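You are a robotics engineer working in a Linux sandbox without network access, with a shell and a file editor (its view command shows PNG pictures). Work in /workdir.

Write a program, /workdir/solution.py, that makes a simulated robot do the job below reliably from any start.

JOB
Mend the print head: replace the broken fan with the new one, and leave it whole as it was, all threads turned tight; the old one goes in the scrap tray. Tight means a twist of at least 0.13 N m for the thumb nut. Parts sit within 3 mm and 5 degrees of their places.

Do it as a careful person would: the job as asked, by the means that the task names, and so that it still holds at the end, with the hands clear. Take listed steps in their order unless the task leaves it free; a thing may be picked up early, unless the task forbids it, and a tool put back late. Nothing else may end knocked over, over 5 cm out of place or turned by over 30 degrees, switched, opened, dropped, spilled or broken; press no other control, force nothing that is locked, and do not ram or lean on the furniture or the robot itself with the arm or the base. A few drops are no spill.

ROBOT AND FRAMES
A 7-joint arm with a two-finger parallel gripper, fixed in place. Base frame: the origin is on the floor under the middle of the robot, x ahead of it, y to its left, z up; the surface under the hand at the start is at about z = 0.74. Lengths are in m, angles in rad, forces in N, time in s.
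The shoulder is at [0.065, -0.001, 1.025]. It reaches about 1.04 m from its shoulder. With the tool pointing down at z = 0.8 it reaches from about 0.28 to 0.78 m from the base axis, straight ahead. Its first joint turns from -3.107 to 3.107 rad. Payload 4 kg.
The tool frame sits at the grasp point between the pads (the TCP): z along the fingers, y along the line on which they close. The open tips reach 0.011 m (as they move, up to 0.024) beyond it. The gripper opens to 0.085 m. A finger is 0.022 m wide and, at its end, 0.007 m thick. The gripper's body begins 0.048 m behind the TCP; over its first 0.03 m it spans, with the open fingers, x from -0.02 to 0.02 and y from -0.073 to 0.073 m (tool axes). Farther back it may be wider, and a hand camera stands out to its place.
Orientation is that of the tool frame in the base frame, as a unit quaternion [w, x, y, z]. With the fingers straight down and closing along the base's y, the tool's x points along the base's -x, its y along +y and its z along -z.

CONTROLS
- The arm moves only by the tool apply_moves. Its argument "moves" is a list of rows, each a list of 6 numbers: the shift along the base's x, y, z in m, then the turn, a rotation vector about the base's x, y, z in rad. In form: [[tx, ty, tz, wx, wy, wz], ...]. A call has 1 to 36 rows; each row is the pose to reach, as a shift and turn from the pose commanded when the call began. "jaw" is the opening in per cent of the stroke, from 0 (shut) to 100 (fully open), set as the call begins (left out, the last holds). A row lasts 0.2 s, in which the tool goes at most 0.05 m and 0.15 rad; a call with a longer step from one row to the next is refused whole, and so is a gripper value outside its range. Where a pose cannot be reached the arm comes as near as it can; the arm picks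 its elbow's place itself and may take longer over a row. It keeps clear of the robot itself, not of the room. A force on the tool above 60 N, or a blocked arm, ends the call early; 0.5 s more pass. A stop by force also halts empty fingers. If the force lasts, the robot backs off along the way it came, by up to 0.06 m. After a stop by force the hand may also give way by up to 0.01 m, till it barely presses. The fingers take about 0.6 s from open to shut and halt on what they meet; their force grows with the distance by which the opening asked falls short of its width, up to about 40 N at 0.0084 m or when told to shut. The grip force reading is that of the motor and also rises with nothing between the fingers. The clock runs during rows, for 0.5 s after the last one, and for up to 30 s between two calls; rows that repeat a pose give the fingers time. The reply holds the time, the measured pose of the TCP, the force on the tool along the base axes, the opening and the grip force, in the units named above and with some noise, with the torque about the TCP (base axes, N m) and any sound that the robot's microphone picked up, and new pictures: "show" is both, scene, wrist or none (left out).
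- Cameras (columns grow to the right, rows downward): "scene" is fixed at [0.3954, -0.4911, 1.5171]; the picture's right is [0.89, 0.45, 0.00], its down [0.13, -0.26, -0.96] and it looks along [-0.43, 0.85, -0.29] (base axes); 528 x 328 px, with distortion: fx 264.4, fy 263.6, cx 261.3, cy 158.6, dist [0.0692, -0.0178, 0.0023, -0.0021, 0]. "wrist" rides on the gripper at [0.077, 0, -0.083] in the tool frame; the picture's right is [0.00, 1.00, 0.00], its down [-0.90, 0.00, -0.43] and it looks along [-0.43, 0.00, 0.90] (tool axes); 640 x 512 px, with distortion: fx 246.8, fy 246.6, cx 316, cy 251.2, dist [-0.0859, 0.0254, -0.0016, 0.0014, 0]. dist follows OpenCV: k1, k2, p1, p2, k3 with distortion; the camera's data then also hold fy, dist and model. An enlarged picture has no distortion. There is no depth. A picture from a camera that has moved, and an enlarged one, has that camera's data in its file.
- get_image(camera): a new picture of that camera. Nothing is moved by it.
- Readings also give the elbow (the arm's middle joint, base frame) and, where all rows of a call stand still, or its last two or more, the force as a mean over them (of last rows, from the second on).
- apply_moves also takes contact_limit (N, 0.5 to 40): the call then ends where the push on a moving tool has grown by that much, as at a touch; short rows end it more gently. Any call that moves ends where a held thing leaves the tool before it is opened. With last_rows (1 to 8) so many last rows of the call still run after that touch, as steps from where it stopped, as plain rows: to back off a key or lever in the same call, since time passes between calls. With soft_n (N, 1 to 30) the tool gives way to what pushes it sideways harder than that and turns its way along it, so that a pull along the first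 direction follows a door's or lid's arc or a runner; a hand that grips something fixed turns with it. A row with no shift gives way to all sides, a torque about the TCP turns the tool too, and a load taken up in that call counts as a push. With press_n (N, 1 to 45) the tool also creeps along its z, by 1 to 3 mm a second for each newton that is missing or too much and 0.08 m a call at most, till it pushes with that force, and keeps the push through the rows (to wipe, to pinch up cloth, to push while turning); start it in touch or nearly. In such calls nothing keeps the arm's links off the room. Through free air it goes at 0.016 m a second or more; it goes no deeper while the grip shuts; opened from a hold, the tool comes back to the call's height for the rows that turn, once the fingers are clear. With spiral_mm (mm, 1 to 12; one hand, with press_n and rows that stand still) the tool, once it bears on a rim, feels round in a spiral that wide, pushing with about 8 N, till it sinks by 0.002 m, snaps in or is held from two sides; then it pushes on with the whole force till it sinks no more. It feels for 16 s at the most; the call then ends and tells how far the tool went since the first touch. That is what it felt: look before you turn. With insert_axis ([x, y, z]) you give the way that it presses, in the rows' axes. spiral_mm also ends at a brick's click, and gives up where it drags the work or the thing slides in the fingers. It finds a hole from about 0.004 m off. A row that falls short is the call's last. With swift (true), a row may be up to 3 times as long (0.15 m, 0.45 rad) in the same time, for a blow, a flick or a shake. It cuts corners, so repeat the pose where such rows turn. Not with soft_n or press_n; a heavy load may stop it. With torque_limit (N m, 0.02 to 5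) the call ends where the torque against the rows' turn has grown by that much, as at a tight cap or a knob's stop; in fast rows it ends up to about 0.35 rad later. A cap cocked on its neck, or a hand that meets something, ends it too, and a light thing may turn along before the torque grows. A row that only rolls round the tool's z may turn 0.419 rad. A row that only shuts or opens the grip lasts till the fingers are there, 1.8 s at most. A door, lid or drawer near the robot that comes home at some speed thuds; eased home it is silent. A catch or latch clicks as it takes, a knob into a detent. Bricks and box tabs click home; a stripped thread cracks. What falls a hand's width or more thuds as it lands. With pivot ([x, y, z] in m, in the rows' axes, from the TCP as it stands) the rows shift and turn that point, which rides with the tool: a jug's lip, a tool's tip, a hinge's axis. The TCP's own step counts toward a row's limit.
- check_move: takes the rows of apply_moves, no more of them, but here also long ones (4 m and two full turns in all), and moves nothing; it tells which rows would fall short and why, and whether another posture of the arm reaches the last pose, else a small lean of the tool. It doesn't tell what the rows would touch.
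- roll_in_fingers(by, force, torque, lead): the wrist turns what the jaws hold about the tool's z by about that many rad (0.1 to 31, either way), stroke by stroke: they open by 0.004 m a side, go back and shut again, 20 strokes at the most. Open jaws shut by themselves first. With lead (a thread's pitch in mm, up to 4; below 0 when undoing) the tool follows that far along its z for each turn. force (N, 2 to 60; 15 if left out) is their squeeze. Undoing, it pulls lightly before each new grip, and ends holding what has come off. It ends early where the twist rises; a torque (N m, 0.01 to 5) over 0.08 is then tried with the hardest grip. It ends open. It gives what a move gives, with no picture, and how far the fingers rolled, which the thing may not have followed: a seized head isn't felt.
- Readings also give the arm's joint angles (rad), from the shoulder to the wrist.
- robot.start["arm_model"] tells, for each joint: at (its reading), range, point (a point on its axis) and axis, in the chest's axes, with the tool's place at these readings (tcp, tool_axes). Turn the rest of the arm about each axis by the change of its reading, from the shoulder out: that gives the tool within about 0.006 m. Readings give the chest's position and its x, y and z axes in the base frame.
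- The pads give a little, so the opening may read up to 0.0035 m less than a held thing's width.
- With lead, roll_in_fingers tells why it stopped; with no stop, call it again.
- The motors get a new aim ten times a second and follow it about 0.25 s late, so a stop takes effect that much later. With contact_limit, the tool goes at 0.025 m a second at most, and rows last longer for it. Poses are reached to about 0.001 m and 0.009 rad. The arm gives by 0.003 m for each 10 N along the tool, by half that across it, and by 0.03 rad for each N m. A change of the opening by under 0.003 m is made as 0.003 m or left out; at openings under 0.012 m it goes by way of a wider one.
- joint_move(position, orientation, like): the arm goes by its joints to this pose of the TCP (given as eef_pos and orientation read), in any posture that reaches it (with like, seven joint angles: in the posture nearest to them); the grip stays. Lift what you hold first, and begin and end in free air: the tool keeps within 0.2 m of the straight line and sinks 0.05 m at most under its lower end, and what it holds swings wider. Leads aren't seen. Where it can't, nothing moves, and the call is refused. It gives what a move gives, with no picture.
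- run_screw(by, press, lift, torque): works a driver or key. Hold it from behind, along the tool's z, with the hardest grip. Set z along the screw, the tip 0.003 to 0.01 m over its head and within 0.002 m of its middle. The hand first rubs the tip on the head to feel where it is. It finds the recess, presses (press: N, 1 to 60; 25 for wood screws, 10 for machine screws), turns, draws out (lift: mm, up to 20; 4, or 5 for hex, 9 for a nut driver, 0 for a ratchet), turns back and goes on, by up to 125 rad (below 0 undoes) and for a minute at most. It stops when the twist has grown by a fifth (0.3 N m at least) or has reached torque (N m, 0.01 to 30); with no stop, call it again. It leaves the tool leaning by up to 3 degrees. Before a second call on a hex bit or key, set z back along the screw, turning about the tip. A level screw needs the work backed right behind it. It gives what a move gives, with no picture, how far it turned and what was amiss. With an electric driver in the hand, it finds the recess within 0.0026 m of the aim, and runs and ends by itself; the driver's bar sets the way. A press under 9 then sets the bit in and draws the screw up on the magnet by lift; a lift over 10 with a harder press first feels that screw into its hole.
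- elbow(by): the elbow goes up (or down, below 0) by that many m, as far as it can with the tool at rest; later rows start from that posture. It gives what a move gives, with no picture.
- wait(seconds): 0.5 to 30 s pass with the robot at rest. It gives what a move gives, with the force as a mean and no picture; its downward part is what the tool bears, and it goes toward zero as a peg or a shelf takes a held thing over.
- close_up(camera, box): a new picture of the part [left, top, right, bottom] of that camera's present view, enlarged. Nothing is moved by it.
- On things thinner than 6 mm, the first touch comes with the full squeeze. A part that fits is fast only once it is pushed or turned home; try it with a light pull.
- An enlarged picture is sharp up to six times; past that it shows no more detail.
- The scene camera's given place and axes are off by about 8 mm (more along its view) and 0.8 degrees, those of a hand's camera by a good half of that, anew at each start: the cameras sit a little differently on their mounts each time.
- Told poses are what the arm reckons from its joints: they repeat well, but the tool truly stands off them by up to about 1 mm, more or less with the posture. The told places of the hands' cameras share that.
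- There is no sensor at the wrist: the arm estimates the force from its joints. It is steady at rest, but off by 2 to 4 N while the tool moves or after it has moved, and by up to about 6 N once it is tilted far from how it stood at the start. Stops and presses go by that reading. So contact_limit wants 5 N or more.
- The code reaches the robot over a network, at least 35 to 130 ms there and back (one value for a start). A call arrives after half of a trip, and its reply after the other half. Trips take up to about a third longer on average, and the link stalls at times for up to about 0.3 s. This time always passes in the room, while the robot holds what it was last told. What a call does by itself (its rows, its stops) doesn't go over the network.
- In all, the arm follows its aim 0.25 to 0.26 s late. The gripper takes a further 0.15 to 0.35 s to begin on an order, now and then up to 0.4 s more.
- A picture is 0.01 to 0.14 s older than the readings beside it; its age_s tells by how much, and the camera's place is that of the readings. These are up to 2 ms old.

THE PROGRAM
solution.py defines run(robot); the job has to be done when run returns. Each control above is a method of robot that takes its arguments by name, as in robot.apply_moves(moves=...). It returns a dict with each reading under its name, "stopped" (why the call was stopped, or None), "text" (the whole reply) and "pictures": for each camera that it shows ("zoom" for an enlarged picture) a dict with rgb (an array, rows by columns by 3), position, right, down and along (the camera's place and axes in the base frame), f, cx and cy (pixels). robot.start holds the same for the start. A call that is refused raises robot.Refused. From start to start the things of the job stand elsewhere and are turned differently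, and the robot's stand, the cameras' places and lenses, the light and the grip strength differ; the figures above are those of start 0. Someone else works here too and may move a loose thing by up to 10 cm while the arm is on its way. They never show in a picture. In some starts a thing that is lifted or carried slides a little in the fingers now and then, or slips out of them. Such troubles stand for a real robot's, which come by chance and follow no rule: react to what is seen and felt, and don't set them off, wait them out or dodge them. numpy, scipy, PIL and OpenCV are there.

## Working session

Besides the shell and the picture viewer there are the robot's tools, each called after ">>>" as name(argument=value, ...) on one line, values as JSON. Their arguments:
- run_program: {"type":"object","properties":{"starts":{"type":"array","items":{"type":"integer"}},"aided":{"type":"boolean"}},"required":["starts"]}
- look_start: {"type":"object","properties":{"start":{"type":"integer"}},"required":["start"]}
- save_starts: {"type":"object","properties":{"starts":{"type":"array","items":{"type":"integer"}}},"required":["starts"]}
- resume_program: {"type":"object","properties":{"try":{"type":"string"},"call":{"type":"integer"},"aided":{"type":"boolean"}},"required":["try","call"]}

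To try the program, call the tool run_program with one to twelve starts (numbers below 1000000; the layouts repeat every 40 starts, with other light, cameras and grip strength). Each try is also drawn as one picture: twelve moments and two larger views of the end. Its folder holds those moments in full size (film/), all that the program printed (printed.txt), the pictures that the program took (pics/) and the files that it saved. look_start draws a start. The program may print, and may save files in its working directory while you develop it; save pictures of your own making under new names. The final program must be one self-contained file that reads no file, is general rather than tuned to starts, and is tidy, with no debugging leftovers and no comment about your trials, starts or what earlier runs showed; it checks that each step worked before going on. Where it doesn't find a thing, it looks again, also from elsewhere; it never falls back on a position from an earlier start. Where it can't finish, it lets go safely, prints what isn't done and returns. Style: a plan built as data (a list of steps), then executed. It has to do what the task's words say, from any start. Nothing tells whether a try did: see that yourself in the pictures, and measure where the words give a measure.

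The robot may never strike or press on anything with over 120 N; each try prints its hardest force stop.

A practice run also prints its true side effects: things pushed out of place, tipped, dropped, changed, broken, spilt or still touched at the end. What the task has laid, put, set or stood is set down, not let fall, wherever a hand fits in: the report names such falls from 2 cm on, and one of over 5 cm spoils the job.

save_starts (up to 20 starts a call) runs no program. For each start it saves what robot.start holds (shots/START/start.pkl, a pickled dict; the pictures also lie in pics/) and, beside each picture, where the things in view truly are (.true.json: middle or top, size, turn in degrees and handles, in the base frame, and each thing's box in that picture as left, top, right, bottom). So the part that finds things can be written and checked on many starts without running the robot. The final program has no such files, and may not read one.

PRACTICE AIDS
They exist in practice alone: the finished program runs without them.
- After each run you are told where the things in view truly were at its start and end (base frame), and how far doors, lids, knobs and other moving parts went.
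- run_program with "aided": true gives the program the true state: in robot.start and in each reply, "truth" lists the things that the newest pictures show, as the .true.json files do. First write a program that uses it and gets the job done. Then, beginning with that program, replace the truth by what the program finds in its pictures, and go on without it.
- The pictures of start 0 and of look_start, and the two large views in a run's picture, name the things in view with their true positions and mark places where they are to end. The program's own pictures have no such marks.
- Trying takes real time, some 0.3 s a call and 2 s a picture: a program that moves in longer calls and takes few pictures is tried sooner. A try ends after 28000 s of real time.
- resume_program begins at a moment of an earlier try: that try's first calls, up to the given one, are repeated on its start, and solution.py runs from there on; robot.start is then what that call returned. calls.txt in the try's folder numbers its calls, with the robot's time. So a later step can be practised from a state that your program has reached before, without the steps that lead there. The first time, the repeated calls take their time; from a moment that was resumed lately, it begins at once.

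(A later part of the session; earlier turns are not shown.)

```bash
cd /workdir && sed -n 1,430p src/c_job.py
```

```text
# --------------------------------------------------------------- the parts

STUD_TOP = 70.7 * MM
THREAD_START = 67.3 * MM
STROKE = np.radians(80)
STROKE_LEAD = 0.8 * MM * STROKE / (2 * np.pi)
NUT_RIDGES = 10
JAW_SLACK = 8 * MM
HOVER = 48 * MM
PITCHES = np.arange(-5, 12) / 10
SURE = 0.6

# A way to grip a part: the frame between the pads, with y along their closing; the width there;
# how far the fingertips go past; the level in the part that they stay over, if any; and whether
# the part can be put on the studs when it is gripped so.
Hold = namedtuple("Hold", "frame width bite flange proper")
Grasp = namedtuple("Grasp", "hand hold")


def holds(height, width, bite, turns, flange=None, roll=0.0, proper=True):
    return [Hold(Pose.of(0, 0, height * MM, turn, 0, roll), width * MM, bite * MM,
                 flange and flange * MM, proper) for turn in turns]


SIDES = QUARTER * np.arange(4)
NUT_HOLDS = [*holds(8.5, 19.4, 6.5, np.arange(24) * np.pi / 12),
             *holds(6.5, 13, 6.5, [0], roll=QUARTER, proper=False),
             *holds(6.5, 13, 6.5, [0], roll=-QUARTER, proper=False)]
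GUARD_HOLDS = [*holds(10.3, 14.5, 5, SIDES + QUARTER / 2, flange=5.3),
               *holds(2, 50.8, 6, SIDES, proper=False)]
FAN_HOLDS = holds(7.5, 50, 5.5, SIDES)
NUT_OPENING = NUT_HOLDS[0].width + JAW_SLACK


class Part:
    """A loose thing: how it is gripped, where it belongs, and where it was last seen.

    turn is the hand's yaw to the head while it takes the part off or puts it on.
    """

    def __init__(self, name, shape, boxes, ways=(), turn=0.0, seat=(0, 0, 0)):
        self.name, self.shape, self.boxes, self.holds, self.turn = name, shape, boxes, ways, turn
        self.seat = Pose.of(*np.array(seat) * MM)
        self.corners = np.vstack([piece.corners for piece in shape.pieces])
        self.pose = None
        self.missing, self.tumbled = True, False

    def place(self, pose):
        self.pose, self.missing = pose, False
        self.tumbled = pose.tilt > 0.15

    def lose(self, pose):
        self.pose, self.missing, self.tumbled = pose, True, True

    def bottom(self, pose):
        return pose(self.corners)[:, 2].min()


class Scene:
    """What is known of the bench, the head and the loose parts."""

    def __init__(self):
        self.head = self.bench = None
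        self.held = self.hold = self.grip = None
        self.parts = {part.name: part for part in (
            Part("front nut", NUT, NUT_BOXES, NUT_HOLDS, QUARTER, (-20, -20, 63)),
            Part("rear nut", NUT, NUT_BOXES, NUT_HOLDS, QUARTER, (20, 20, 63)),
            Part("guard", GUARD, GUARD_BOXES, GUARD_HOLDS, QUARTER / 2, (0, 0, 59)),
            Part("broken fan", OLD_FAN, FAN_BOXES, FAN_HOLDS, QUARTER, (0, 0, 44)),
            Part("new fan", NEW_FAN, FAN_BOXES, FAN_HOLDS, QUARTER, (0, 0, 44)),
            Part("scrap tray", TRAY, TRAY_BOXES))}
        self.tray = self.parts["scrap tray"]

    def seat(self, part):
        return self.head * part.seat

    def lift(self, part):
        """How high a part stands over its seat."""
        return part.pose.p[2] - self.seat(part).p[2]

    def on_studs(self, part):
        return (part is not self.held and not part.missing and not part.tumbled
                and apart(part.pose.p, self.seat(part).p) < 3 * MM)

    def in_tray(self, part):
        if part is self.held or part.missing or self.tray.missing:
            return False
        corners = self.tray.pose.local(part.pose(part.corners))
        return (abs(corners) < np.array([62, 52, 30]) * MM).all()

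    def others(self, part):
        return [other for other in self.parts.values()
                if other not in (part, self.held) and not other.missing]

    def solids(self, part=None):
        """Everything on the bench but a part, as poses with boxes."""
        return [(self.head, HEAD_BOXES)] + [(other.pose, other.boxes) for other in self.others(part)]

    def headroom(self, points):
        """How far points have to rise to pass safely over everything."""
        skyline = np.full(len(points), self.head.p[2] + 33 * MM)
        for pose, boxes in self.solids():
            for corners in pose(box_points(boxes, 2)).reshape(-1, 8, 3):
                middle = corners.mean(0)
                aside = apart(points, middle) - apart(corners, middle).max() - 10 * MM
                skyline = np.maximum(skyline, corners[:, 2].max() + 10 * MM - aside.clip(0))
        return max(0.0, (skyline - points[:, 2]).max())

    def clearance(self, points, part, floor):
        """How near points come to anything but a part that rises over a floor."""
        distances = [self.bench.read(self.bench.headway, points) + 0.4 * (points[:, 2] - floor)]
        for pose, boxes in self.solids(part):
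            tall = pose(box_points(boxes, 2))[:, 2].reshape(-1, 8).max(1) > floor + 2 * MM
            distances += list(np.linalg.norm(gaps(boxes[tall], pose.local(points)), axis=2))
        return np.min(distances)

    def landing(self, part, eye, point):
        """The first place on the line of sight to a point at which a part could rest."""
        line = np.linspace(point, eye, 300)
        feet = line - UP * part.shape.centre[2]
        solid = np.any([~gaps(boxes, pose.local(feet)).any(2).all(0)
                        for pose, boxes in self.solids(part)], axis=0)
        return line[np.flatnonzero(solid).max(initial=0)]

    def could_lie(self, part, eye, point):
        """Whether a point is on the bench, and the part's twin is not in line with it."""
        sight = (point - eye) / np.linalg.norm(point - eye)
        ring = point + 1.8 * part.shape.radius * np.array(
            [direction(k * np.pi / 8) for k in range(16)])
        on_bench = (self.bench.read(self.bench.inland, point) > 0
                    or self.bench.read(self.bench.bare, ring).mean() > 0.4)
        twins = [other.pose(other.shape.centre) for other in self.others(part)
                 if other.boxes is part.boxes]
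        return on_bench and all(np.linalg.norm(np.cross(twin - eye, sight)) > 0.8 * part.shape.radius
                                for twin in twins)

    def free_spot(self, part, elbow_room, shoulder, reach):
        """The bare place within reach that is nearest to the head and has room round a part."""
        bench = self.bench
        points, room = bench.points[bench.bare.ravel()], bench.room[bench.bare]
        for other in self.others(part):
            room = np.minimum(room, apart(points, other.pose.p) - 1.2 * other.shape.radius)
        lack = (part.shape.radius + elbow_room - room).clip(0)
        exposure = (0.09 - bench.inland[bench.bare]).clip(0)
        stretch = (apart(points, shoulder) - reach).clip(0)
        return points[np.argmin(apart(points, self.head.p) + 20 * (lack + stretch) + 3 * exposure)]


class Lookout(Scene):
    """Moves the hand over the bench and finds the things on it."""

    def __init__(self, robot):
        super().__init__()
        self.robot = robot
        self.arm = Arm(robot)
        self.eye = Eye(robot, self.arm)
        self.jaw_offsets = [0.0]

    def work_yaw(self, turn, period=np.pi):
        """The easiest yaw of the hand that stands at that turn to the head."""
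        return nearest(self.head.yaw + turn, self.arm.easy_yaw(self.head.p), period)

    def bulk(self, opening=None):
        """Points of the hand, and of what it holds, in the hand's frame."""
        points = [hand_points(self.arm.width), hand_points(opening or self.arm.width)]
        return np.vstack(points + ([self.grip(box_points(self.held.boxes))] if self.held else []))

    def travel(self, goal, opening=None):
        """Goes to a pose by a way that clears the head and whatever lies on the bench."""
        start, end = self.arm.aim, self.arm.state(goal)
        count = max(apart(start[:3], end[:3]) / 0.024, abs(end - start)[3:].max() / 0.25)
        way = np.linspace(start, end, 2 + int(count))
        if self.head:
            bulk = self.bulk(opening)
            way[:, 2] += [self.headroom(Pose.of(*state)(bulk)) for state in way]
        self.arm.fly([*way, end], step=0.035 if self.held else 0.045, opening=opening)
        self.check_hold()

    def look_at(self, point, height, yaw=None, ahead=0.04, pitch=0.0):
        """Goes to where the camera has a point in plain view."""
        yaw = self.arm.easy_yaw(point) if yaw is None else yaw
        pose = self.arm.leaned(Pose.of(*point, yaw, pitch) * Pose.of(ahead, 0, height), point)
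        opening = None if self.held else 0.085
        if self.head:
            pose = pose.raised(self.headroom(pose(self.bulk(opening))))
        self.travel(pose, opening)

    def load(self):
        """The held part as something that blocks the camera's sight."""
        if not self.held:
            return []
        return [(self.arm.hand * self.grip, self.held.boxes + np.tile([-5 * MM, 5 * MM], 3))]

    def check_hold(self):
        if self.held and self.arm.width < self.hold.width / 3:
            raise Trouble(f"the {self.held.name} slipped out of the fingers")

    # ---- the head and the bench

    def sight_head(self, guess, slack):
        """The head's pose in an enlarged picture, or None, and that picture."""
        blockers = [(guess, HEAD_BOXES[2:]), (guess, STACK_BOXES)]
        view = self.eye.zoom(guess(HEAD.centre), HEAD.radius, blockers)
        turns = [guess.turned(UP * angle, guess.p) for angle in spread(3 * slack, 0.03)]
        start = seek(view, HEAD, turns, flat_grid(slack, search_step(HEAD) / 2))
        match = fit([view], HEAD, start, STANDING)
        return (match.pose if match.share > SURE else None), view

    def find_head(self):
        hand = self.arm.hand
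        self.arm.shift(UP * max(BENCH_HEIGHT + 0.36 - hand.p[2], 0))
        self.arm.raise_elbow()
        foot = np.r_[self.arm.shoulder[:2], BENCH_HEIGHT]
        for turn in (0, 0.7, -0.7, 1.4, -1.4):
            self.look_at(foot - 0.52 * direction(self.arm.easy_yaw(hand.p) + turn), 0.4)
            view = self.eye.wide()
            ground = np.median(view.image, axis=(0, 1))
            places = blobs(view, HEAD, BENCH_HEIGHT + HEAD.centre[2], ground)
            for guess in candidates(view, HEAD, places[:6])[:2]:
                self.head, _ = self.sight_head(guess, 0.012)
                if self.head:
                    self.look_at(self.head.p, 0.36)
                    self.bench = Bench(self.head, [view, self.eye.wide()], self.arm.shoulder)
                    return
        raise Failure("the print head is not to be found")

    def measure_head(self):
        """Looks at the head from all round, which tells its pose and the camera's mount."""
        sightings = []
        for turn, height, ahead, pitch in ((0, 0.18, 0.03, 0), (1.5, 0.13, 0.03, 0),
                                           (0.8, 0.12, 0.05, 0), (0, 0.13, 0.02, 0.3),
                                           (-0.8, 0.12, 0.05, 0), (-1.5, 0.14, 0.04, -0.2)):
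            for part in self.parts.values():
                if part.holds and part.name != "new fan":
                    part.place(self.seat(part))
            self.look_at(self.head.p, height, self.work_yaw(0, QUARTER) + turn, ahead, pitch)
            pose, view = self.sight_head(self.head, 0.014 if len(sightings) < 2 else 0.007)
            if pose:
                sightings.append((view.told, view.camera.inverse() * pose))
                self.head, error = self.eye.calibrate(sightings, pose)
        if len(sightings) < 5 or error > 1.2 * MM:
            raise Trouble("the views of the head do not agree")

    def map_bench(self, wanted=()):
        views = []
        for middle in self.bench.halves():
            self.look_at(middle, 0.3)
            views.append(self.eye.wide(self.load()))
            for part in wanted:
                if part.missing:
                    self.spot_upright(part, views[-1])
        self.bench = Bench(self.head, views, self.arm.shoulder)

    def survey(self, *names):
        wanted = [self.parts[name] for name in names]
        self.map_bench(wanted)
        for part in wanted:
            self.find(part)

    # ---- parts whose place is roughly known

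    def measure(self, part, guess, slack):
        """A part's pose near a guess from an enlarged picture, or None if it isn't there."""
        shape = part.shape
        centre = guess(shape.centre)
        blockers = self.load() + (self.solids(part) if part.tumbled else [])
        view = self.eye.zoom(centre, 1.3 * shape.radius + slack + 8 * MM, blockers)
        angles = headings(shape) - headings(shape)[len(headings(shape)) // 2]
        turns = [guess.turned(UP * angle, centre) for angle in angles]
        match = fit([view], shape, seek(view, shape, turns, flat_grid(slack, search_step(shape) / 2)),
                    LYING)
        return match.pose if match.share > SURE else None

    def measure_on_studs(self, part):
        """The pose of a part that is on the studs, at whatever height, or None if it isn't."""
        shape = part.shape
        guess = Pose.of(*self.seat(part).p[:2], part.pose.p[2], part.pose.yaw)
        view = self.eye.zoom(guess(shape.centre), 1.3 * shape.radius + 12 * MM)
        start = seek(view, shape, [guess], grid([0], [0], spread(6 * MM, MM)))
        match = fit([view], shape, start, SEATED if shape.symmetry else THREADED)
        return match.pose.upright() if match.share > SURE and match.pose.tilt < 0.1 else None

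    def confirm(self, part, slack=9 * MM):
        """Measures a part afresh from where the hand is. Tells if it is still there."""
        seated = self.on_studs(part)
        pose = self.measure_on_studs(part) if seated else self.measure(part, part.pose, slack)
        if pose:
            part.place(pose)
        elif seated:
            part.lose(part.pose)
        else:
            part.missing = True
        return not part.missing

    def measure_grip(self):
        """Measures how the held part sits in the fingers. Tells if it could be made out."""
        shape, hand = self.held.shape, self.arm.hand
        guess, tips = hand * self.grip, hand([0, 0, -0.018])
        view = self.eye.zoom(guess(shape.centre) - UP * 3 * MM, 1.3 * shape.radius + 12 * MM)
        swings = spread(0.3, 0.06) if shape.symmetry else [0.0]
        spins = spread(0.12, 0.12) if shape is GUARD else [0.0]
        poses = [guess.turned(guess.R[:, 2] * spin, guess.p).turned(hand.R[:, 1] * swing, tips)
                 for swing in swings for spin in spins]
        shifts = grid(spread(6 * MM, 1.5 * MM), [0], np.arange(-12, 4, 1.5) * MM) @ hand.R.T
        match = max((fit([view], shape, start, HELD, hand.R)
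                     for start in (guess, seek(view, shape, poses, shifts))),
                    key=lambda match: match.merit)
        if match.share > SURE:
            self.grip = hand.inverse() * match.pose
            self.jaw_offsets.append(self.grip(shape.centre)[1])
        return match.share > SURE

    # ---- parts whose place is not known

    def places(self, part, view):
        """Places of a wide picture at which a part may be."""
        level = self.head.p[2] + part.shape.centre[2]
        places = blobs(view, part.shape, level, self.bench.mat)
        if part.tumbled:
            places = [self.landing(part, view.camera.p, place) for place in places]
        return [place for place in places if self.could_lie(part, view.camera.p, place)]

    def spot_upright(self, part, view):
        for guess in candidates(view, part.shape, self.places(part, view)[:10])[:3]:
            pose = self.measure(part, guess, 6 * MM)
            if pose:
                part.place(pose)
                return

    def spot_tumbled(self, part, view):
        shape, glimpses = part.shape, []
        for place in self.places(part, view)[:8]:
            close = self.eye.zoom(place, 1.5 * shape.radius + 15 * MM, self.solids(part))
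            glimpses.append((close, glimpse(close, shape, place)))
        for close, matches in sorted(glimpses, key=lambda entry: -entry[1][0].merit)[:2]:
            if part.missing and matches[0].share > 0.5:
                self.examine(part, close, [match.pose for match in matches])

    def examine(self, part, view, poses):
        """Tells from further views in which of the poses, and how high, a part lies."""
        shape, views = part.shape, [view]
        centre = poses[0](shape.centre)
        for turn in (-1.3, 1.3):
            self.look_at(centre, 0.08, self.arm.easy_yaw(centre) + turn, ahead=0)
            views.append(self.eye.zoom(centre, 1.5 * shape.radius + 15 * MM, self.solids(part)))
        match = best_match(views, shape, poses)
        centre = match.pose(shape.centre)
        if match.share > SURE and self.could_lie(part, centre + UP, centre):
            part.place(settled(match.pose, shape, self.head.p[2]))

    def lookouts(self, part):
        """Where to look for a part (point, height, turn), starting at its last place."""
        if part.pose is not None:
            for height, turn in ((0.22, 0), (0.17, 1.2)):
                yield np.r_[part.pose.p[:2], self.head.p[2]], height, turn
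        for turn in (0, -1.2, 1.2):
            for middle in self.bench.halves():
                yield middle, 0.26, turn
            yield self.head.p, 0.17, turn

    def find(self, part):
        """Searches the bench for a part if it is missing."""
        for point, height, turn in self.lookouts(part):
            if not part.missing:
                return
            self.look_at(point, height, self.arm.easy_yaw(point) + turn)
            view = self.eye.wide(self.load())
            if part.tumbled:
                self.spot_tumbled(part, view)
            else:
                self.spot_upright(part, view)
                part.tumbled = part.missing and part is not self.tray
        if part.missing:
            raise Failure(f"the {part.name} is not to be found")


class Handler(Lookout):
    """Picks parts up, however they lie, and sets them down."""

    def __init__(self, robot):
        super().__init__(robot)
        self.shunned = []

    def gripping(self, pose, hold, pitch=0.0):
        """The hand's pose for a hold on a part, with the fingers closing level or nearly so."""
        frame = pose * hold.frame
        roll = np.arcsin(np.clip(frame.R[2, 1], -1, 1))
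        offset = Pose.of(0, -np.median(self.jaw_offsets), tip_depth(hold.width) - hold.bite)
        return Pose.of(*frame.p, frame.yaw, 0, roll) * Pose.of(pitch=pitch) * offset

    def drawbacks(self, part, hand, points, floor):
        """What speaks against a pose of the open hand at a part, apart from the pitch."""
        room = self.clearance(hand(points), part, floor)
        detour = abs(nearest(hand.yaw - self.work_yaw(part.turn), 0))
        failures = sum(apart(hand.p, old.p) < 0.015 and np.trace(hand.R.T @ old.R) > 2.8
                       for old in self.shunned)
        return (np.interp(room, [0, 1.5 * MM, 4 * MM, 15 * MM], [9, 1.2, 0.3, 0])
                + 0.03 * detour + 1.5 * failures)

    def grasps(self, part):
        """The feasible grasps of a lying part, each with the cost of setting the part upright."""
        pose, floor = part.pose, part.bottom(part.pose)
        for hold in part.holds:
            square = self.gripping(pose, hold)
            if abs(square.R[2, 1]) > 0.45:
                continue
            ahead, aside, up = pose.R[:, 2] @ square.R
            lean = np.arctan2(ahead, up)
            points = hand_points(hold.width + JAW_SLACK)
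            for pitch in (*PITCHES, np.clip(lean, PITCHES[0], PITCHES[-1])):
                hand = start = self.gripping(pose, hold, pitch)
                if hold.flange:
                    sunk = hold.flange - pose.local(hand(points))[:, 2].min()
                    hand = hand.shifted(pose.R[:, 2] * max(sunk, 0))
                hand = hand.raised(max(floor + 2 * MM - hand(points)[:, 2].min(), 0))
                shallow = np.linalg.norm(hand.p - start.p)
                left = np.hypot(abs((lean - pitch + PITCHES + np.pi) % (2 * np.pi) - np.pi).min(), aside)
                regrip = not hold.proper or abs(lean - pitch) + abs(aside) > 0.1
                cost = 0.5 * regrip + 2 * left + 0.2 * abs(pitch) + abs(square.R[2, 1])
                for extra in (0, 3 * MM, 6 * MM):
                    if shallow + extra < hold.bite + 3 * MM and self.arm.reaches(hand):
                        yield cost + 40 * (shallow + 2 * extra), Grasp(hand.raised(extra), hold)

    def best_grasp(self, part):
        if self.on_studs(part):
            yaw = self.work_yaw(part.turn)
            hold = part.holds[0]
            pose = Pose.of(*part.pose.p, yaw - hold.frame.yaw)
```

```bash
cd /workdir && sed -n 430,840p src/c_job.py
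```

```text
            pose = Pose.of(*part.pose.p, yaw - hold.frame.yaw)
            if part.shape.symmetry:
                pose = Pose.of(*pose.p, nearest(part.pose.yaw, pose.yaw, QUARTER))
            return Grasp(self.gripping(pose, hold), hold)
        best, least = None, 9.0
        for cost, grasp in sorted(self.grasps(part), key=lambda entry: entry[0]):
            if cost < least:
                points = hand_points(grasp.hold.width + JAW_SLACK)
                cost += self.drawbacks(part, grasp.hand, points, part.bottom(part.pose))
            if cost < least:
                best, least = grasp, cost
        if best is None:
            raise Failure(f"the fingers cannot get at the {part.name}")
        return best

    def approach(self, part):
        """Brings the open hand over a part and measures it from there. Returns the grasp."""
        for _ in range(5):
            self.find(part)
            planned = self.best_grasp(part)
            self.travel(planned.hand.backed(HOVER), planned.hold.width + JAW_SLACK)
            if self.confirm(part):
                grasp = self.best_grasp(part)
                if (apart(grasp.hand.p, planned.hand.p) < 6 * MM
                        and np.trace(grasp.hand.R.T @ planned.hand.R) > 2.85
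                        and grasp.hold.width == planned.hold.width):
                    return grasp
        raise Trouble(f"the {part.name} is not where it was seen")

    def straddle(self, part, hand):
        """Lowers the open fingers round a part."""
        self.arm.settle(hand.backed(0.02))
        touched = self.arm.feel(-hand.R[:, 2] * 0.02, 8, step=0.005)
        if touched and hand.local(self.arm.hand.p)[2] > 2.5 * MM:
            self.shunned.append(hand)
            raise Trouble(f"the fingers met something on the way to the {part.name}")

    def pick_up(self, part):
        hand, hold = self.approach(part)
        if part.shape is NUT and self.on_studs(part):
            self.unscrew(part)
            return
        height = 0.01 + (STUD_TOP - self.head.local(part.pose.p)[2] if self.on_studs(part) else 0)
        self.straddle(part, hand)
        self.arm.jaw(0)
        self.held, self.hold, self.grip = part, hold, self.arm.hand.inverse() * part.pose
        if abs(self.arm.width - hold.width) > 3 * MM or self.arm.feel(UP * max(height, 0.01), 20):
            self.shunned.append(hand)
            self.let_go(part.pose)
            part.lose(part.pose)
            raise Trouble(f"the {part.name} did not come up in the fingers")
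        self.check_hold()

    def well_held(self):
        """Whether the held part is gripped the way it has to be for the studs."""
        return self.hold.proper and self.grip.tilt < 0.12

    def take(self, part):
        """Gets a part squarely into the hand, setting it down and gripping it anew as needed."""
        for _ in range(5):
            if self.held is not part:
                self.pick_up(part)
            if self.well_held():
                return
            self.park()
        raise Trouble(f"the {part.name} does not come upright")

    def let_go(self, pose):
        """Opens the fingers and draws them off the held part, which is at the pose."""
        part, self.held = self.held, None
        if pose.tilt < (0.5 if part.shape.symmetry else 0.2):
            part.place(Pose.of(*pose(part.shape.centre)[:2], part.bottom(pose), pose.yaw))
        else:
            part.lose(pose)
        self.arm.jaw(max(self.arm.width, self.hold.width) + JAW_SLACK)
        self.arm.shift(self.arm.hand.R[:, 2] * HOVER)

    def putting(self, point):
        """The hand's pose that brings the held part down on a point as upright as can be."""
        part, best, least = self.held, None, np.inf
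        points = hand_points(self.hold.width + JAW_SLACK)
        level = np.clip(-np.arctan2(self.grip.R[0, 2], self.grip.R[2, 2]), PITCHES[0], PITCHES[-1])
        for pitch in (level, *PITCHES):
            for turn in spread(2.1, 0.3):
                hand = Pose.of(yaw=self.work_yaw(part.turn) + turn, pitch=pitch)
                pose = hand * self.grip
                lowest = min(part.bottom(pose), hand(points)[:, 2].min() - MM)
                hand = hand.shifted(point - [*pose(part.shape.centre)[:2], lowest])
                cost = 2 * pose.tilt + 0.1 * abs(pitch)
                if cost < least and self.arm.reaches(hand):
                    cost += self.drawbacks(part, hand, points, point[2])
                    if cost < least:
                        best, least = hand, cost
        if best is None:
            raise Failure(f"the place for the {part.name} is out of reach")
        return best

    def lower(self, hand, height):
        """Lowers the hand from a height over a pose until it bears. Returns how high it stayed."""
        if not self.arm.feel(-UP * (height + 4 * MM), 6, step=0.003):
            self.arm.feel(-UP * 5 * MM, 6, step=0.002)
        self.check_hold()
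        return self.arm.hand.p[2] - hand.p[2]

    def set_down(self, point):
        self.measure_grip()
        hand = self.putting(point)
        self.travel(hand.raised(0.02))
        stayed = self.lower(hand, 0.02)
        if stayed > 0.013:
            self.shunned.append(hand)
            raise Trouble(f"something is in the way of the {self.held.name}")
        # The squeeze is eased first: a part that has ridden up between the pads slides down them.
        self.arm.jaw(self.arm.width)
        self.let_go(hand * self.grip)

    def park(self):
        """Sets the held part down on a bare place of the mat."""
        part = self.held
        for _ in range(3):
            point = self.free_spot(part, 0.032 if self.well_held() else 0.06,
                                   self.arm.shoulder, self.arm.span - 0.03)
            self.travel(self.putting(point).raised(0.055))
            view = self.eye.wide(self.load())
            patch = flat_grid(part.shape.radius + 0.01, 3 * MM)
            patch = point + patch[apart(patch, 0) < patch.max()]
            if (view.sees(patch) & ~self.bench.shows_mat(view, patch)).mean() < 0.06:
                break
            self.map_bench()
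        self.set_down(point)
        if not part.missing:
            self.confirm(part)

    def over_studs(self, part, height, yaw):
        """Lowers the held part toward a height on the studs until it bears on something.

        Returns how high over that it stayed.
        """
        seat = self.seat(part)
        drop = STUD_TOP + 6 * MM - height
        pose = Pose.of(*seat.p[:2], self.head.p[2] + height, yaw + self.grip.yaw)
        if part.shape.symmetry:
            pose = Pose.of(*pose.p, nearest(seat.yaw, pose.yaw, QUARTER))
        self.travel((pose * self.grip.inverse()).raised(drop + 8 * MM))
        if not self.measure_grip() or not self.well_held():
            self.park()
            raise Trouble(f"the {part.name} has shifted in the fingers")
        hand = pose * self.grip.inverse()
        self.arm.settle(hand.raised(drop))
        return hand, self.lower(hand, drop)

    # ---- the threads

    def around(self, nut, yaw, lift):
        """The hand's state with the fingers round a nut that is so far up its stud."""
        pose = Pose.of(*self.seat(nut).raised(lift).p, yaw)
        return self.arm.state(self.gripping(pose, nut.holds[0]))

    def stroke_yaws(self):
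        """The ends of the stroke in which the fingers clear the guard's knob."""
        middle = self.work_yaw(QUARTER / 2)
        return middle - STROKE / 2, middle + STROKE / 2

    def stroke(self, nut, yaw, lifts, shut, pull=0.0):
        """Shuts or opens the jaws, then turns the hand about a stud to a yaw."""
        yaws = np.linspace(self.arm.aim[3], yaw, 5)
        states = [self.around(nut, *row) for row in zip(yaws, np.linspace(*lifts, 5))]
        if np.linalg.norm((self.arm.aim - states[0])[:3]) < 0.3 * MM:
            del states[0]
        if pull:
            states.append(states[-1] + [0, 0, pull, 0, 0, 0])
        stopped = self.arm.send([self.arm.aim, *states], 0 if shut else NUT_OPENING)
        if stopped:
            raise Trouble(stopped)

    def engage(self, nut, yaw):
        """Puts the open fingers round a nut that was just measured on its stud."""
        lift = max(self.lift(nut), 0.0)
        hand = Pose.of(*self.around(nut, yaw, lift))
        self.travel(hand.raised(0.02), NUT_OPENING)
        self.straddle(nut, hand)
        return lift

    def unscrew(self, nut):
        """Turns a nut off its stud, with a light pull after each stroke, and lifts it."""
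        low, high = self.stroke_yaws()
        lift = self.engage(nut, low)
        for _ in range(45):
            height = self.arm.hand.p[2]
            lifts = lift, max(lift, min(lift + STROKE_LEAD, 5.4 * MM))
            self.stroke(nut, high, lifts, shut=True, pull=2 * MM)
            lift = lifts[1]
            if self.arm.hand.p[2] - height > 1.3 * MM:
                self.held, self.hold = nut, nut.holds[0]
                self.grip = self.gripping(Pose.of(), self.hold).inverse()
                if not self.arm.feel(UP * 0.012, 12):
                    self.check_hold()
                    return
                self.held = None
            self.stroke(nut, low, (lift, lift), shut=False)
        raise Trouble(f"the {nut.name} does not come off")

    def start_thread(self, nut):
        """Sets the held nut on its stud so that the thread holds it."""
        _, stayed = self.over_studs(nut, THREAD_START, self.stroke_yaws()[1])
        if stayed > 0.8 * MM:
            self.arm.feel_for_hole()
        start = Pose.of(*self.arm.aim)
        turns = [start.turned(-UP * angle, self.seat(nut).p) for angle in np.linspace(0, STROKE, 12)]
        stopped = self.arm.send([self.arm.state(pose.raised(-0.8 * MM)) for pose in turns])
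        self.check_hold()
        if stopped or not self.arm.tug():
            self.arm.feel(UP * 0.012, 12)
            raise Trouble(f"the {nut.name} does not catch the thread")
        self.let_go(self.seat(nut).raised(THREAD_START - nut.seat.p[2]))

    def run_down(self, nut):
        """Turns a nut down its stud until it is about to meet the guard."""
        low, high = self.stroke_yaws()
        lift = self.engage(nut, high)
        for _ in range(int(min(lift, 5 * MM) / STROKE_LEAD)):
            self.stroke(nut, low, (lift, lift - STROKE_LEAD), shut=True)
            lift -= STROKE_LEAD
            self.stroke(nut, high, (lift, lift), shut=False)
        self.arm.shift(UP * HOVER)
        nut.place(self.seat(nut).raised(lift))

    def wrench(self, nut):
        """One slow tightening stroke. Tells if the nut stood still all through it.

        The pads then ride over its ridges, which forces the jaws apart at even
        intervals and takes a twist well over the one asked for.
        """
        low, high = self.stroke_yaws()
        yaws, widths = np.linspace(high, low, 13), []
        self.arm.send([self.around(nut, high, 0)] * 2, 0)
        for yaw in yaws:
            stopped = self.arm.send([self.around(nut, yaw, 0)])
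            if stopped or abs(self.arm.width - nut.holds[0].width) > 3 * MM:
                raise Trouble(stopped or f"the fingers missed the {nut.name}")
            widths.append(self.arm.width)
        self.stroke(nut, high, (0, 0), shut=False)
        waves = np.c_[np.ones(len(yaws)), np.cos(NUT_RIDGES * yaws), np.sin(NUT_RIDGES * yaws)]
        ripple = waves @ np.linalg.lstsq(waves, widths, rcond=None)[0]
        return np.ptp(ripple) > 0.5 * MM and np.std(widths - ripple) < 0.6 * np.std(ripple)


# ----------------------------------------------------------------- the job

class Job(Handler):
    """The steps of the plan. Each goes on from whatever state the parts are in."""

    def put_aside(self, name):
        part = self.parts[name]
        for _ in range(4):
            if self.held is not part:
                self.find(part)
                if not part.tumbled and part.pose.p[2] < self.head.p[2] + 2 * MM:
                    return
                self.pick_up(part)
            self.park()
        raise Trouble(f"the {part.name} does not come to lie flat")

    def scrap(self, name):
        fan, tray = self.parts[name], self.tray
        if self.held is not fan:
            self.find(fan)
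        if not self.in_tray(fan):
            self.take(fan)
            for _ in range(4):
                self.find(tray)
                self.travel(self.putting(tray.pose([0, 0, 4 * MM])).raised(0.075))
                if self.confirm(tray, 0.018):
                    self.set_down(tray.pose([0, 0, 4 * MM]))
                    break
        self.check_scrap(fan)

    def check_scrap(self, fan):
        self.look_at(self.tray.pose.p, 0.11, ahead=0)
        if not self.confirm(self.tray, 0.018):
            self.find(self.tray)
        if self.held is fan or fan.missing or not self.confirm(fan) or not self.in_tray(fan):
            raise Trouble(f"the {fan.name} is not seen in the scrap tray")

    def mount(self, name):
        part = self.parts[name]
        if self.held is not part:
            self.find(part)
        if not self.on_studs(part) or self.lift(part) > 1.5 * MM:
            self.take(part)
            hand, stayed = self.over_studs(part, part.seat.p[2], self.work_yaw(part.turn))
            length = STUD_TOP - part.seat.p[2]
            if stayed > 0.6 * length:
                self.arm.feel_for_hole()
                stayed = self.lower(hand, self.arm.hand.p[2] - hand.p[2])
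            if stayed > 0.6 * length:
                self.arm.feel(UP * 0.012, 20)
                raise Trouble(f"the {part.name} does not go on the studs")
            self.let_go((hand * self.grip).upright())
        else:
            self.approach(part)
        if not self.confirm(part) or abs(self.lift(part)) > 1.5 * MM:
            raise Trouble(f"the {part.name} does not sit flat on the head")

    def screw_on(self, name):
        nut = self.parts[name]
        if self.held is not nut:
            self.find(nut)
        if not self.on_studs(nut):
            self.take(nut)
            self.start_thread(nut)
        self.approach(nut)
        while self.on_studs(nut) and self.lift(nut) > 1.5 * MM:
            before = self.lift(nut)
            self.run_down(nut)
            self.approach(nut)
            if self.on_studs(nut) and self.lift(nut) > max(before - 1.5 * MM, 1.5 * MM):
                self.unscrew(nut)
        if not self.on_studs(nut):
            raise Trouble(f"the {nut.name} did not run down its stud")

    def tighten(self, name):
        nut = self.parts[name]
        self.screw_on(name)
        self.engage(nut, self.stroke_yaws()[1])
        if not any(self.wrench(nut) for _ in range(16)):
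            raise Trouble(f"the {nut.name} does not get tight")
        self.arm.shift(UP * HOVER)

    def inspect(self, *names):
        self.look_at(self.seat(self.parts["guard"]).p, 0.07, self.work_yaw(-QUARTER / 2), ahead=0)
        for part in (self.parts[name] for name in names):
            if not self.confirm(part) or abs(self.lift(part)) > 1.5 * MM:
                raise Failure(f"the {part.name} is not seen in its place")

    def withdraw(self):
        self.look_at(self.head.p, 0.22, ahead=0.08)

    def recover(self):
        """After trouble: notes a lost part, and draws the hand clear."""
        if self.held and self.arm.width < self.hold.width / 3:
            self.held.lose(self.arm.hand * self.grip)
            self.held = None
        elif not self.held and self.arm.reading["finger_force"] > 5:
            self.arm.jaw(self.arm.width + JAW_SLACK)
        self.arm.follow([self.arm.aim + np.r_[self.arm.hand.R[:, 2] * 0.02, 0, 0, 0]], 0.01)

    def give_up(self):
        """Sets down what the hand holds and takes the hand away."""
        self.recover()
        if self.held:
            self.park()
        if self.head:
            self.withdraw()


Step = namedtuple("Step", "what action arguments")

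PLAN = [
    Step("find the print head", Job.find_head, ()),
    Step("measure the print head", Job.measure_head, ()),
    Step("find the scrap tray and the new fan", Job.survey, ("scrap tray", "new fan")),
    Step("take off the front thumb nut", Job.put_aside, ("front nut",)),
    Step("take off the rear thumb nut", Job.put_aside, ("rear nut",)),
    Step("take off the fan guard", Job.put_aside, ("guard",)),
    Step("put the broken fan in the scrap tray", Job.scrap, ("broken fan",)),
    Step("put the new fan on the studs", Job.mount, ("new fan",)),
    Step("put the fan guard back", Job.mount, ("guard",)),
    Step("screw on the front thumb nut", Job.screw_on, ("front nut",)),
    Step("screw on the rear thumb nut", Job.screw_on, ("rear nut",)),
    Step("tighten the front thumb nut", Job.tighten, ("front nut",)),
    Step("tighten the rear thumb nut", Job.tighten, ("rear nut",)),
    Step("check that the broken fan is in the tray", Job.scrap, ("broken fan",)),
    Step("check the print head", Job.inspect, ("front nut", "rear nut")),
    Step("take the hand away", Job.withdraw, ()),
]
ATTEMPTS = 8


def perform(job, step):
    for _ in range(ATTEMPTS):
        try:
            return step.action(job, *step.arguments)
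        except (Trouble, job.robot.Refused) as trouble:
            print(f"{step.what}: {trouble}")
            job.recover()
    raise Failure("every attempt failed")


def run(robot):
    job = Job(robot)
    for index, step in enumerate(PLAN):
        try:
            perform(job, step)
        except (Failure, robot.Refused) as failure:
            print(f"Stopped: {failure}.")
            print("Not done: " + "; ".join(left.what for left in PLAN[index:]) + ".")
            try:
                job.give_up()
            except (Trouble, Failure, robot.Refused) as trouble:
                print(f"The hand could not be cleared: {trouble}.")
            return
    print("The print head is mended.")
```

```bash
cd /workdir && cat src/z_debug.py dev/drop.py dev/load.py dev/t16.py dev/t15.py dev/ev.py dev/brief.py
```

```text
# ================= development logging (not part of the final program) =================
import pickle as _pk, traceback as _tb
np.set_printoptions(precision=1, suppress=True, linewidth=200)
_S = dict(n=0, calls=0, job=None, t=0.0, pic=None)
import builtins as _bi
def _log(*a):
    with open('log.txt', 'a') as f: _bi.print(*a, file=f)
def print(*a):
    _log('>>', *a); _bi.print(f"[{_S['calls']}]", *a)
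class _Proxy:
    def __init__(s, r): s._r = r; s.start = r.start; s.Refused = r.Refused
    def __getattr__(s, name):
        f = getattr(s._r, name)
        def call(**kw):
            _S['calls'] += 1
            r = f(**kw)
            if name in ('get_image', 'close_up'):
                _S['pic'] = list(r['pictures'].values())[0]; _S['truth'] = r.get('truth')
            else:
                _S['t'] = r['time']
                o = {k: (round(v, 3) if isinstance(v, float) else v) for k, v in kw.items() if k != 'moves'}
                m = kw.get('moves', [[0]*6]); tail = ' | '.join(r['text'].split('chest axes')[-1].split('\n')[1:])
                j = _S['job']; p = np.array(r['eef_pos']); p = j.head.local(p) if j and j.head else p
                _log(f"  #{_S['calls']} {r['time']:.0f}s {name[:5]} n={len(m)} d={np.array(m[-1][:3])*1e3} {o} -> {p*1e3} w={r['grip_width']*1e3:.1f} F={r['ft_force']} Tz={r['ft_torque'][2]} j3={r['joint angles'][2]:.1f} j7={r['joint angles'][6]:.1f} {(r['stopped'] or '')[:60]} {tail[:150] if 'stopped in row' not in tail or 'heard' in tail else ''}")
            return r
        return call
def _rel(p):
    j = _S['job']; q = j.head.inverse() * p if j and j.head else p
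    return f"{q.p*1e3} yaw={np.degrees(q.yaw):.1f} tilt={np.degrees(q.tilt):.1f}"
_view0 = Eye.view
def _view(self, picture, blockers):
    v = _view0(self, picture, blockers); _S['n'] += 1; j = _S['job']
    d = dict(picture=picture, mount=self.mount, blockers=[(b[0].p, b[0].R, b[1]) for b in v.blockers], truth=_S.get('truth'), call=_S['calls'],
             reading={k: x for k, x in self.arm.reading.items() if k not in ('pictures', 'truth')}, head=(j.head.p, j.head.R) if j and j.head else None,
             parts={k: (p.pose.p, p.pose.R, p.missing) for k, p in j.parts.items() if p.pose} if j else {}, held=j.held.name if j and j.held else None)
    _pk.dump(d, open(f"v{_S['n']:03d}.pkl", 'wb')); v.number = _S['n']
    _log(f"  #{_S['calls']} picture v{_S['n']:03d} {'wide' if 'dist' in picture else 'zoom'}")
    return v
Eye.view = _view
_fit0 = fit
def _name(shape): return [k for k, v in globals().items() if v is shape and k.isupper()][0]
def fit(views, shape, start, doubt, axes=np.eye(3)):
    m = _fit0(views, shape, start, doubt, axes)
    if doubt is LOOSE: return m
    j = _S['job']; extra = ''
    if j.held and j.held.shape is shape: g = j.arm.hand.inverse() * m.pose; extra = f" in hand {g.p*1e3} tilt={np.degrees(g.tilt):.1f} (was {j.grip.p*1e3})"
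    _log(f"    fit v{views[0].number:03d} {_name(shape)} share={m.share:.2f} {_rel(m.pose)}{extra}")
    return m
_gl0 = glimpse
def glimpse(view, shape, place):
    r = _gl0(view, shape, place); m = r[0]
    _log(f"    glimpse v{view.number:03d} {_name(shape)} at {_S['job'].head.local(place)*1e3} share={m.share:.2f} merit={m.merit:.0f} {_rel(m.pose)}")
    _pk.dump(dict(place=place, shape=_name(shape)), open(f"g{view.number:03d}.pkl", 'wb'))
    return r
_bm0 = best_match
def best_match(views, shape, poses):
    m = _bm0(views, shape, poses)
    _log(f"    examine {[v.number for v in views]} {_name(shape)} share={m.share:.2f} merit={m.merit:.0f} {_rel(m.pose)} centre={_S['job'].head.local(m.pose(shape.centre))*1e3} | truth {_tr(shape)}")
    return m
def _tr(shape):
    n = dict(NUT='thumb nut', GUARD='fan guard', NEW_FAN='new fan', OLD_FAN='broken fan', TRAY='scrap tray')[_name(shape)]
    return [(_S['job'].head.local(t['centre']) * 1e3, t.get('tilt')) for t in _S.get('truth') or [] if t['name'] == n and 'centre' in t]
_bg0 = Handler.best_grasp
def _bg(self, part):
    g = _bg0(self, part)
    if not self.on_studs(part):
        st = self.arm.state(g.hand); _log(f"    grasp {part.name} w={g.hold.width*1e3:.0f} yaw-easy={st[3]-self.arm.easy_yaw(g.hand.p):.2f} pitch={st[4]:.2f} roll={st[5]:.2f} part tilt={part.pose.tilt:.2f}")
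    return g
Handler.best_grasp = _bg
_pt0 = Handler.putting
def _pt(self, point):
    h = _pt0(self, point); st = self.arm.state(h)
    _log(f"    putting {self.held.name} at {self.head.local(point)*1e3} yaw-easy={st[3]-self.arm.easy_yaw(h.p):.2f} pitch={st[4]:.2f} part tilt={(h*self.grip).tilt:.2f}")
    return h
Handler.putting = _pt
_cal0 = Eye.calibrate
def _cal(self, s, h):
    r = _cal0(self, s, h); _log(f"    mount {self.mount*1e3} head {r[0].p*1e3} yaw {np.degrees(r[0].yaw):.2f} err {r[1]*1e3:.2f}"); return r
Eye.calibrate = _cal
_init0 = Job.__init__
def _init(self, robot): _S['job'] = None; _init0(self, robot); _S['job'] = self
Job.__init__ = _init
_perform0 = perform
def perform(job, step):
    _log(f"== {step.what} (t={_S['t']:.0f}, call {_S['calls']})")
    st = {k: v for k, v in job.__dict__.items() if k not in ('robot', 'arm', 'eye', 'bench')}
    return _perform0(job, step)
_run0 = run
def run(robot):
    _S.update(n=0, calls=0, job=None, t=0.0)
    try: _run0(_Proxy(robot))
    except Exception: print('CRASH', _tb.format_exc())

# ---- dev only: forced drops
import zlib as _z
_D = dict(rng=None, left=0)
_follow0 = Arm.follow
def _follow(self, waypoints, step=0.04, **o):
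    j = _S['job']
    if _D['rng'] is None:
        _D['rng'] = np.random.default_rng(_z.crc32(j.eye.first.image.tobytes()) + SALT); _D['left'] = DROPS; _D['done'] = {}
    rng = _D['rng']
    if j.held and len(waypoints) > 1 and _D['left'] > 0 and j.well_held() and _D['done'].get(j.held.name, 0) < PER_PART and rng.random() < CHANCE:
        _D['left'] -= 1; _D['done'][j.held.name] = _D['done'].get(j.held.name, 0) + 1
        k = rng.integers(1, len(waypoints) + 1)
        _follow0(self, waypoints[:k], step, **o)
        if rng.random() < WILD:
            a = self.aim + [0, 0, 0.04, 0, 0, 0]; b = a + [0, 0, 0, 0, rng.uniform(0.6, 1.1), 0]
            _follow0(self, [a, b], step)
        print(f'(forced drop of the {j.held.name} at {j.head.local((self.hand * j.grip).p) * 1e3})')
        self.send([self.aim] * 3, self.width + 0.02); self.send([self.aim + [0, 0, .015, 0, 0, 0]] * 2); self.send([self.aim] * 2, 0)
        self.aim = self.aim; return 'the held thing left the tool'
    return _follow0(self, waypoints, step, **o)
Arm.follow = _follow
SALT, DROPS, PER_PART, CHANCE, WILD = 1, 6, 2, 0.6, 0.3
from common import *
import importlib.util
src=''.join(open(f'/workdir/src/{n}.py').read() for n in ('a_vision','b_arm','c_job'))
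exec(compile(src,'sol','exec'),globals())
def load(run,n):
    d=pickle.load(open(f'/workdir/runs/{run}/v{n:03d}.pkl','rb'))
    v=View(d['picture'],d['mount'],[(Pose(p,R),b) for p,R,b in d['blockers']]); v.d=d
    v.head=Pose(*d['head']) if d['head'] else None
    return v
def rel(v,p):
    q=v.head.inverse()*p; return f"{q.p*1e3} yaw={np.degrees(q.yaw):.1f} tilt={np.degrees(q.tilt):.1f}"
def draw(v,shape,pose,col=(0,0,255),im=None):
    im=bgr(v) if im is None else im
    pts,_,_=outline(v,shape,pose); return dots(im,v.project(pose(pts)),col,24)
from load import *
import os,json
data=[]
for run in sorted(os.listdir('runs')):
    if run[:3] in ('019','020','022') and os.path.exists(f'runs/{run}/v001.pkl'):
        for n in (1,2,3,4,5):
            try: v=load(run,n)
            except Exception: continue
            if v.head or 'dist' not in v.d['picture']: continue
            tr=[t for t in v.d['truth'] or [] if t['name']=='broken fan']
            if tr: data.append((f'{run}:{n}',v,np.array(tr[0]['centre'])))
for s in range(40):
    d=pickle.load(open(f'shots/{s}/start.pkl','rb'))
    t=json.load(open(f'shots/{s}/pics/000_wrist.true.json')); t=t if isinstance(t,list) else t.get('things',t)
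    tr=[e for e in t if e['name']=='broken fan']
    if not tr: continue
    q=d['orientation']; hand=Pose(d['eef_pos'],Rotation.from_quat([*q[1:],q[0]]).as_matrix()*[-1,1,-1])
    v=View(d['pictures']['wrist'],np.zeros(6),[(hand,hand_boxes(.085))]); c=np.array(tr[0].get('centre') or tr[0]['middle'])
    if v.sees(np.r_[c[:2],.76]+flat_grid(.08,.02)).mean()>.85: data.append((f's{s}',v,c))
print(len(data))
for cues in ([WARM],[BEIGE],[BEIGE,WARM]):
    H=HEAD._replace(cues=cues); out=[]
    for tag,v,c in data:
        pl=blobs(v,H,BENCH_HEIGHT+.018,np.median(v.image,axis=(0,1)))
        e=[apart(p,c)*1e3 for p in pl]; k=int(np.argmin(e))
        cd=candidates(v,H,pl[:6]); e2=[round(apart(p.p,c)*1e3) for p in cd[:2]]
        out.append(f"{tag[-9:]}:{k},{e[k]:.0f},{e2[0] if e2 else None}"+(' !!' if not e2 or e2[0]>18 else ''))
    print(len(cues),sum('!!' in o for o in out),'; '.join(out))
from load import *
items=pickle.load(open('dev/wides.pkl','rb'))
names={'thumb nut':NUT,'fan guard':GUARD,'new fan':NEW_FAN,'broken fan':OLD_FAN,'scrap tray':TRAY}
stat={}
benches={}
for run,n in items:
    v=load(run,n)
    if not v.head:
        tr=[t for t in v.d['truth'] if t['name']=='broken fan']
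        pl=blobs(v,HEAD,BENCH_HEIGHT+.018,np.median(v.image,axis=(0,1)))
        c=candidates(v,HEAD,pl[:6])
        print(run,n,'head',[round(apart(p.p,tr[0]['centre'])*1e3) for p in c[:2]] if tr else None); continue
    if run not in benches:
        w=[k for r,k in items if r==run and k>=n][:3]; vs=[load(run,k) for k in w[1:3]]
        if len(vs)<2: continue
        benches[run]=Bench(vs[0].head,vs,np.array([.065,0,1.025]))
    if n%2 and run in('022_start1','022_start3','022_start5','022_start7') and n>70: continue
    sc=Scene(); sc.head=v.head; sc.bench=benches[run]
    for k,(p,R,miss) in v.d['parts'].items(): sc.parts[k].pose=Pose(p,R); sc.parts[k].missing=miss
    if v.d['held'] or not v.d['parts']: continue
    for key,part in sc.parts.items():
        if not part.missing: continue
        nm='thumb nut' if 'nut' in key else 'fan guard' if key=='guard' else key
        tr=[t for t in v.d['truth'] if t['name']==nm and ('centre' in t or 'top' in t)]
        if nm=='thumb nut':
            o=[q for q in sc.others(part) if q.shape is NUT]
            tr=[t for t in tr if all(apart(t['centre'],q.pose.p)>.01 for q in o)]
        if not tr: continue
        c=np.array(tr[0].get('centre') or tr[0]['top'])
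        if not v.sees(c[None])[0]: continue
        part.tumbled=part.pose is not None
        sc.__class__=Lookout
        pl=sc.places(part,v)
        s=(c-v.camera.p); s/=np.linalg.norm(s)
        e=[np.linalg.norm(np.cross(p-c,s))*1e3 for p in pl]
        lim=(0.3*part.shape.radius+4*MM)*1e3+3
        rank=next((k for k,x in enumerate(e) if x<lim),None)
        cd=candidates(v,part.shape,pl[:20])
        e2=[np.linalg.norm(np.cross(p(part.shape.centre)-c,s))*1e3 for p in cd]
        r2=next((k for k,x in enumerate(e2) if x<lim),None)
        print(run,n,key,'tilt',tr[0].get('tilt'),'of',len(pl),'rank',rank,'err',round(min(e+[999])),'| contrast rank',r2,round(min(e2+[999])))
import sys,re
# vision and planning events only
for run in sys.argv[1].split(','):
    print('#####',run); cur=0
    a=int(sys.argv[2]) if len(sys.argv)>2 else 0; b=int(sys.argv[3]) if len(sys.argv)>3 else 10**9
    for l in open(f'runs/{run}/log.txt'):
        m=re.match(r'\s*#(\d+)',l)
        if m: cur=int(m.group(1)); continue
        if a<=cur<=b and 'mount [' not in l and 'HEAD' not in l: print(cur,re.sub(r'\s+',' ',l).replace('[ ','[').replace('array','')[:230])
import sys,re,os
# print log with stroke series folded
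lines=open([f for f in (sys.argv[1]+'/log.txt',sys.argv[1]+'/printed.txt') if os.path.exists(f)][0]).read().split('\n')
a=int(sys.argv[2]) if len(sys.argv)>2 else 0; b=int(sys.argv[3]) if len(sys.argv)>3 else 10**9
cur=0; buf=[]
def flush():
    global buf
    if len(buf)>8:
        for l in buf[:2]: print(l)
        print(f'     ... {len(buf)-6} strokes')
        for l in buf[-4:]: print(l)
    else:
        for l in buf: print(l)
    buf=[]
for l in lines:
    m=re.match(r'\s*#(\d+)',l)
    if m: cur=int(m.group(1))
    if not a<=cur<=b: continue
    l=re.sub(r'\s+',' ',l).replace('[ ','[').replace("'contact_limit'",'cl').replace("'torque_limit'",'tl').replace("'jaw'",'jaw').replace('apply ','').replace('{} ','')[:200]
    l=re.sub(r'stopped in row (\d+)\S* ?',r'STOP\1 ',l)
    if 'picture' in l and '#' in l: continue
    if re.search(r'n=[567] .*jaw: (0.0|31.765)',l) and re.search(r'd=\[-?0\.\d? -?0\.\d? -?[012]\.',l): buf.append(l)
    else: flush(); print(l)
flush()
```

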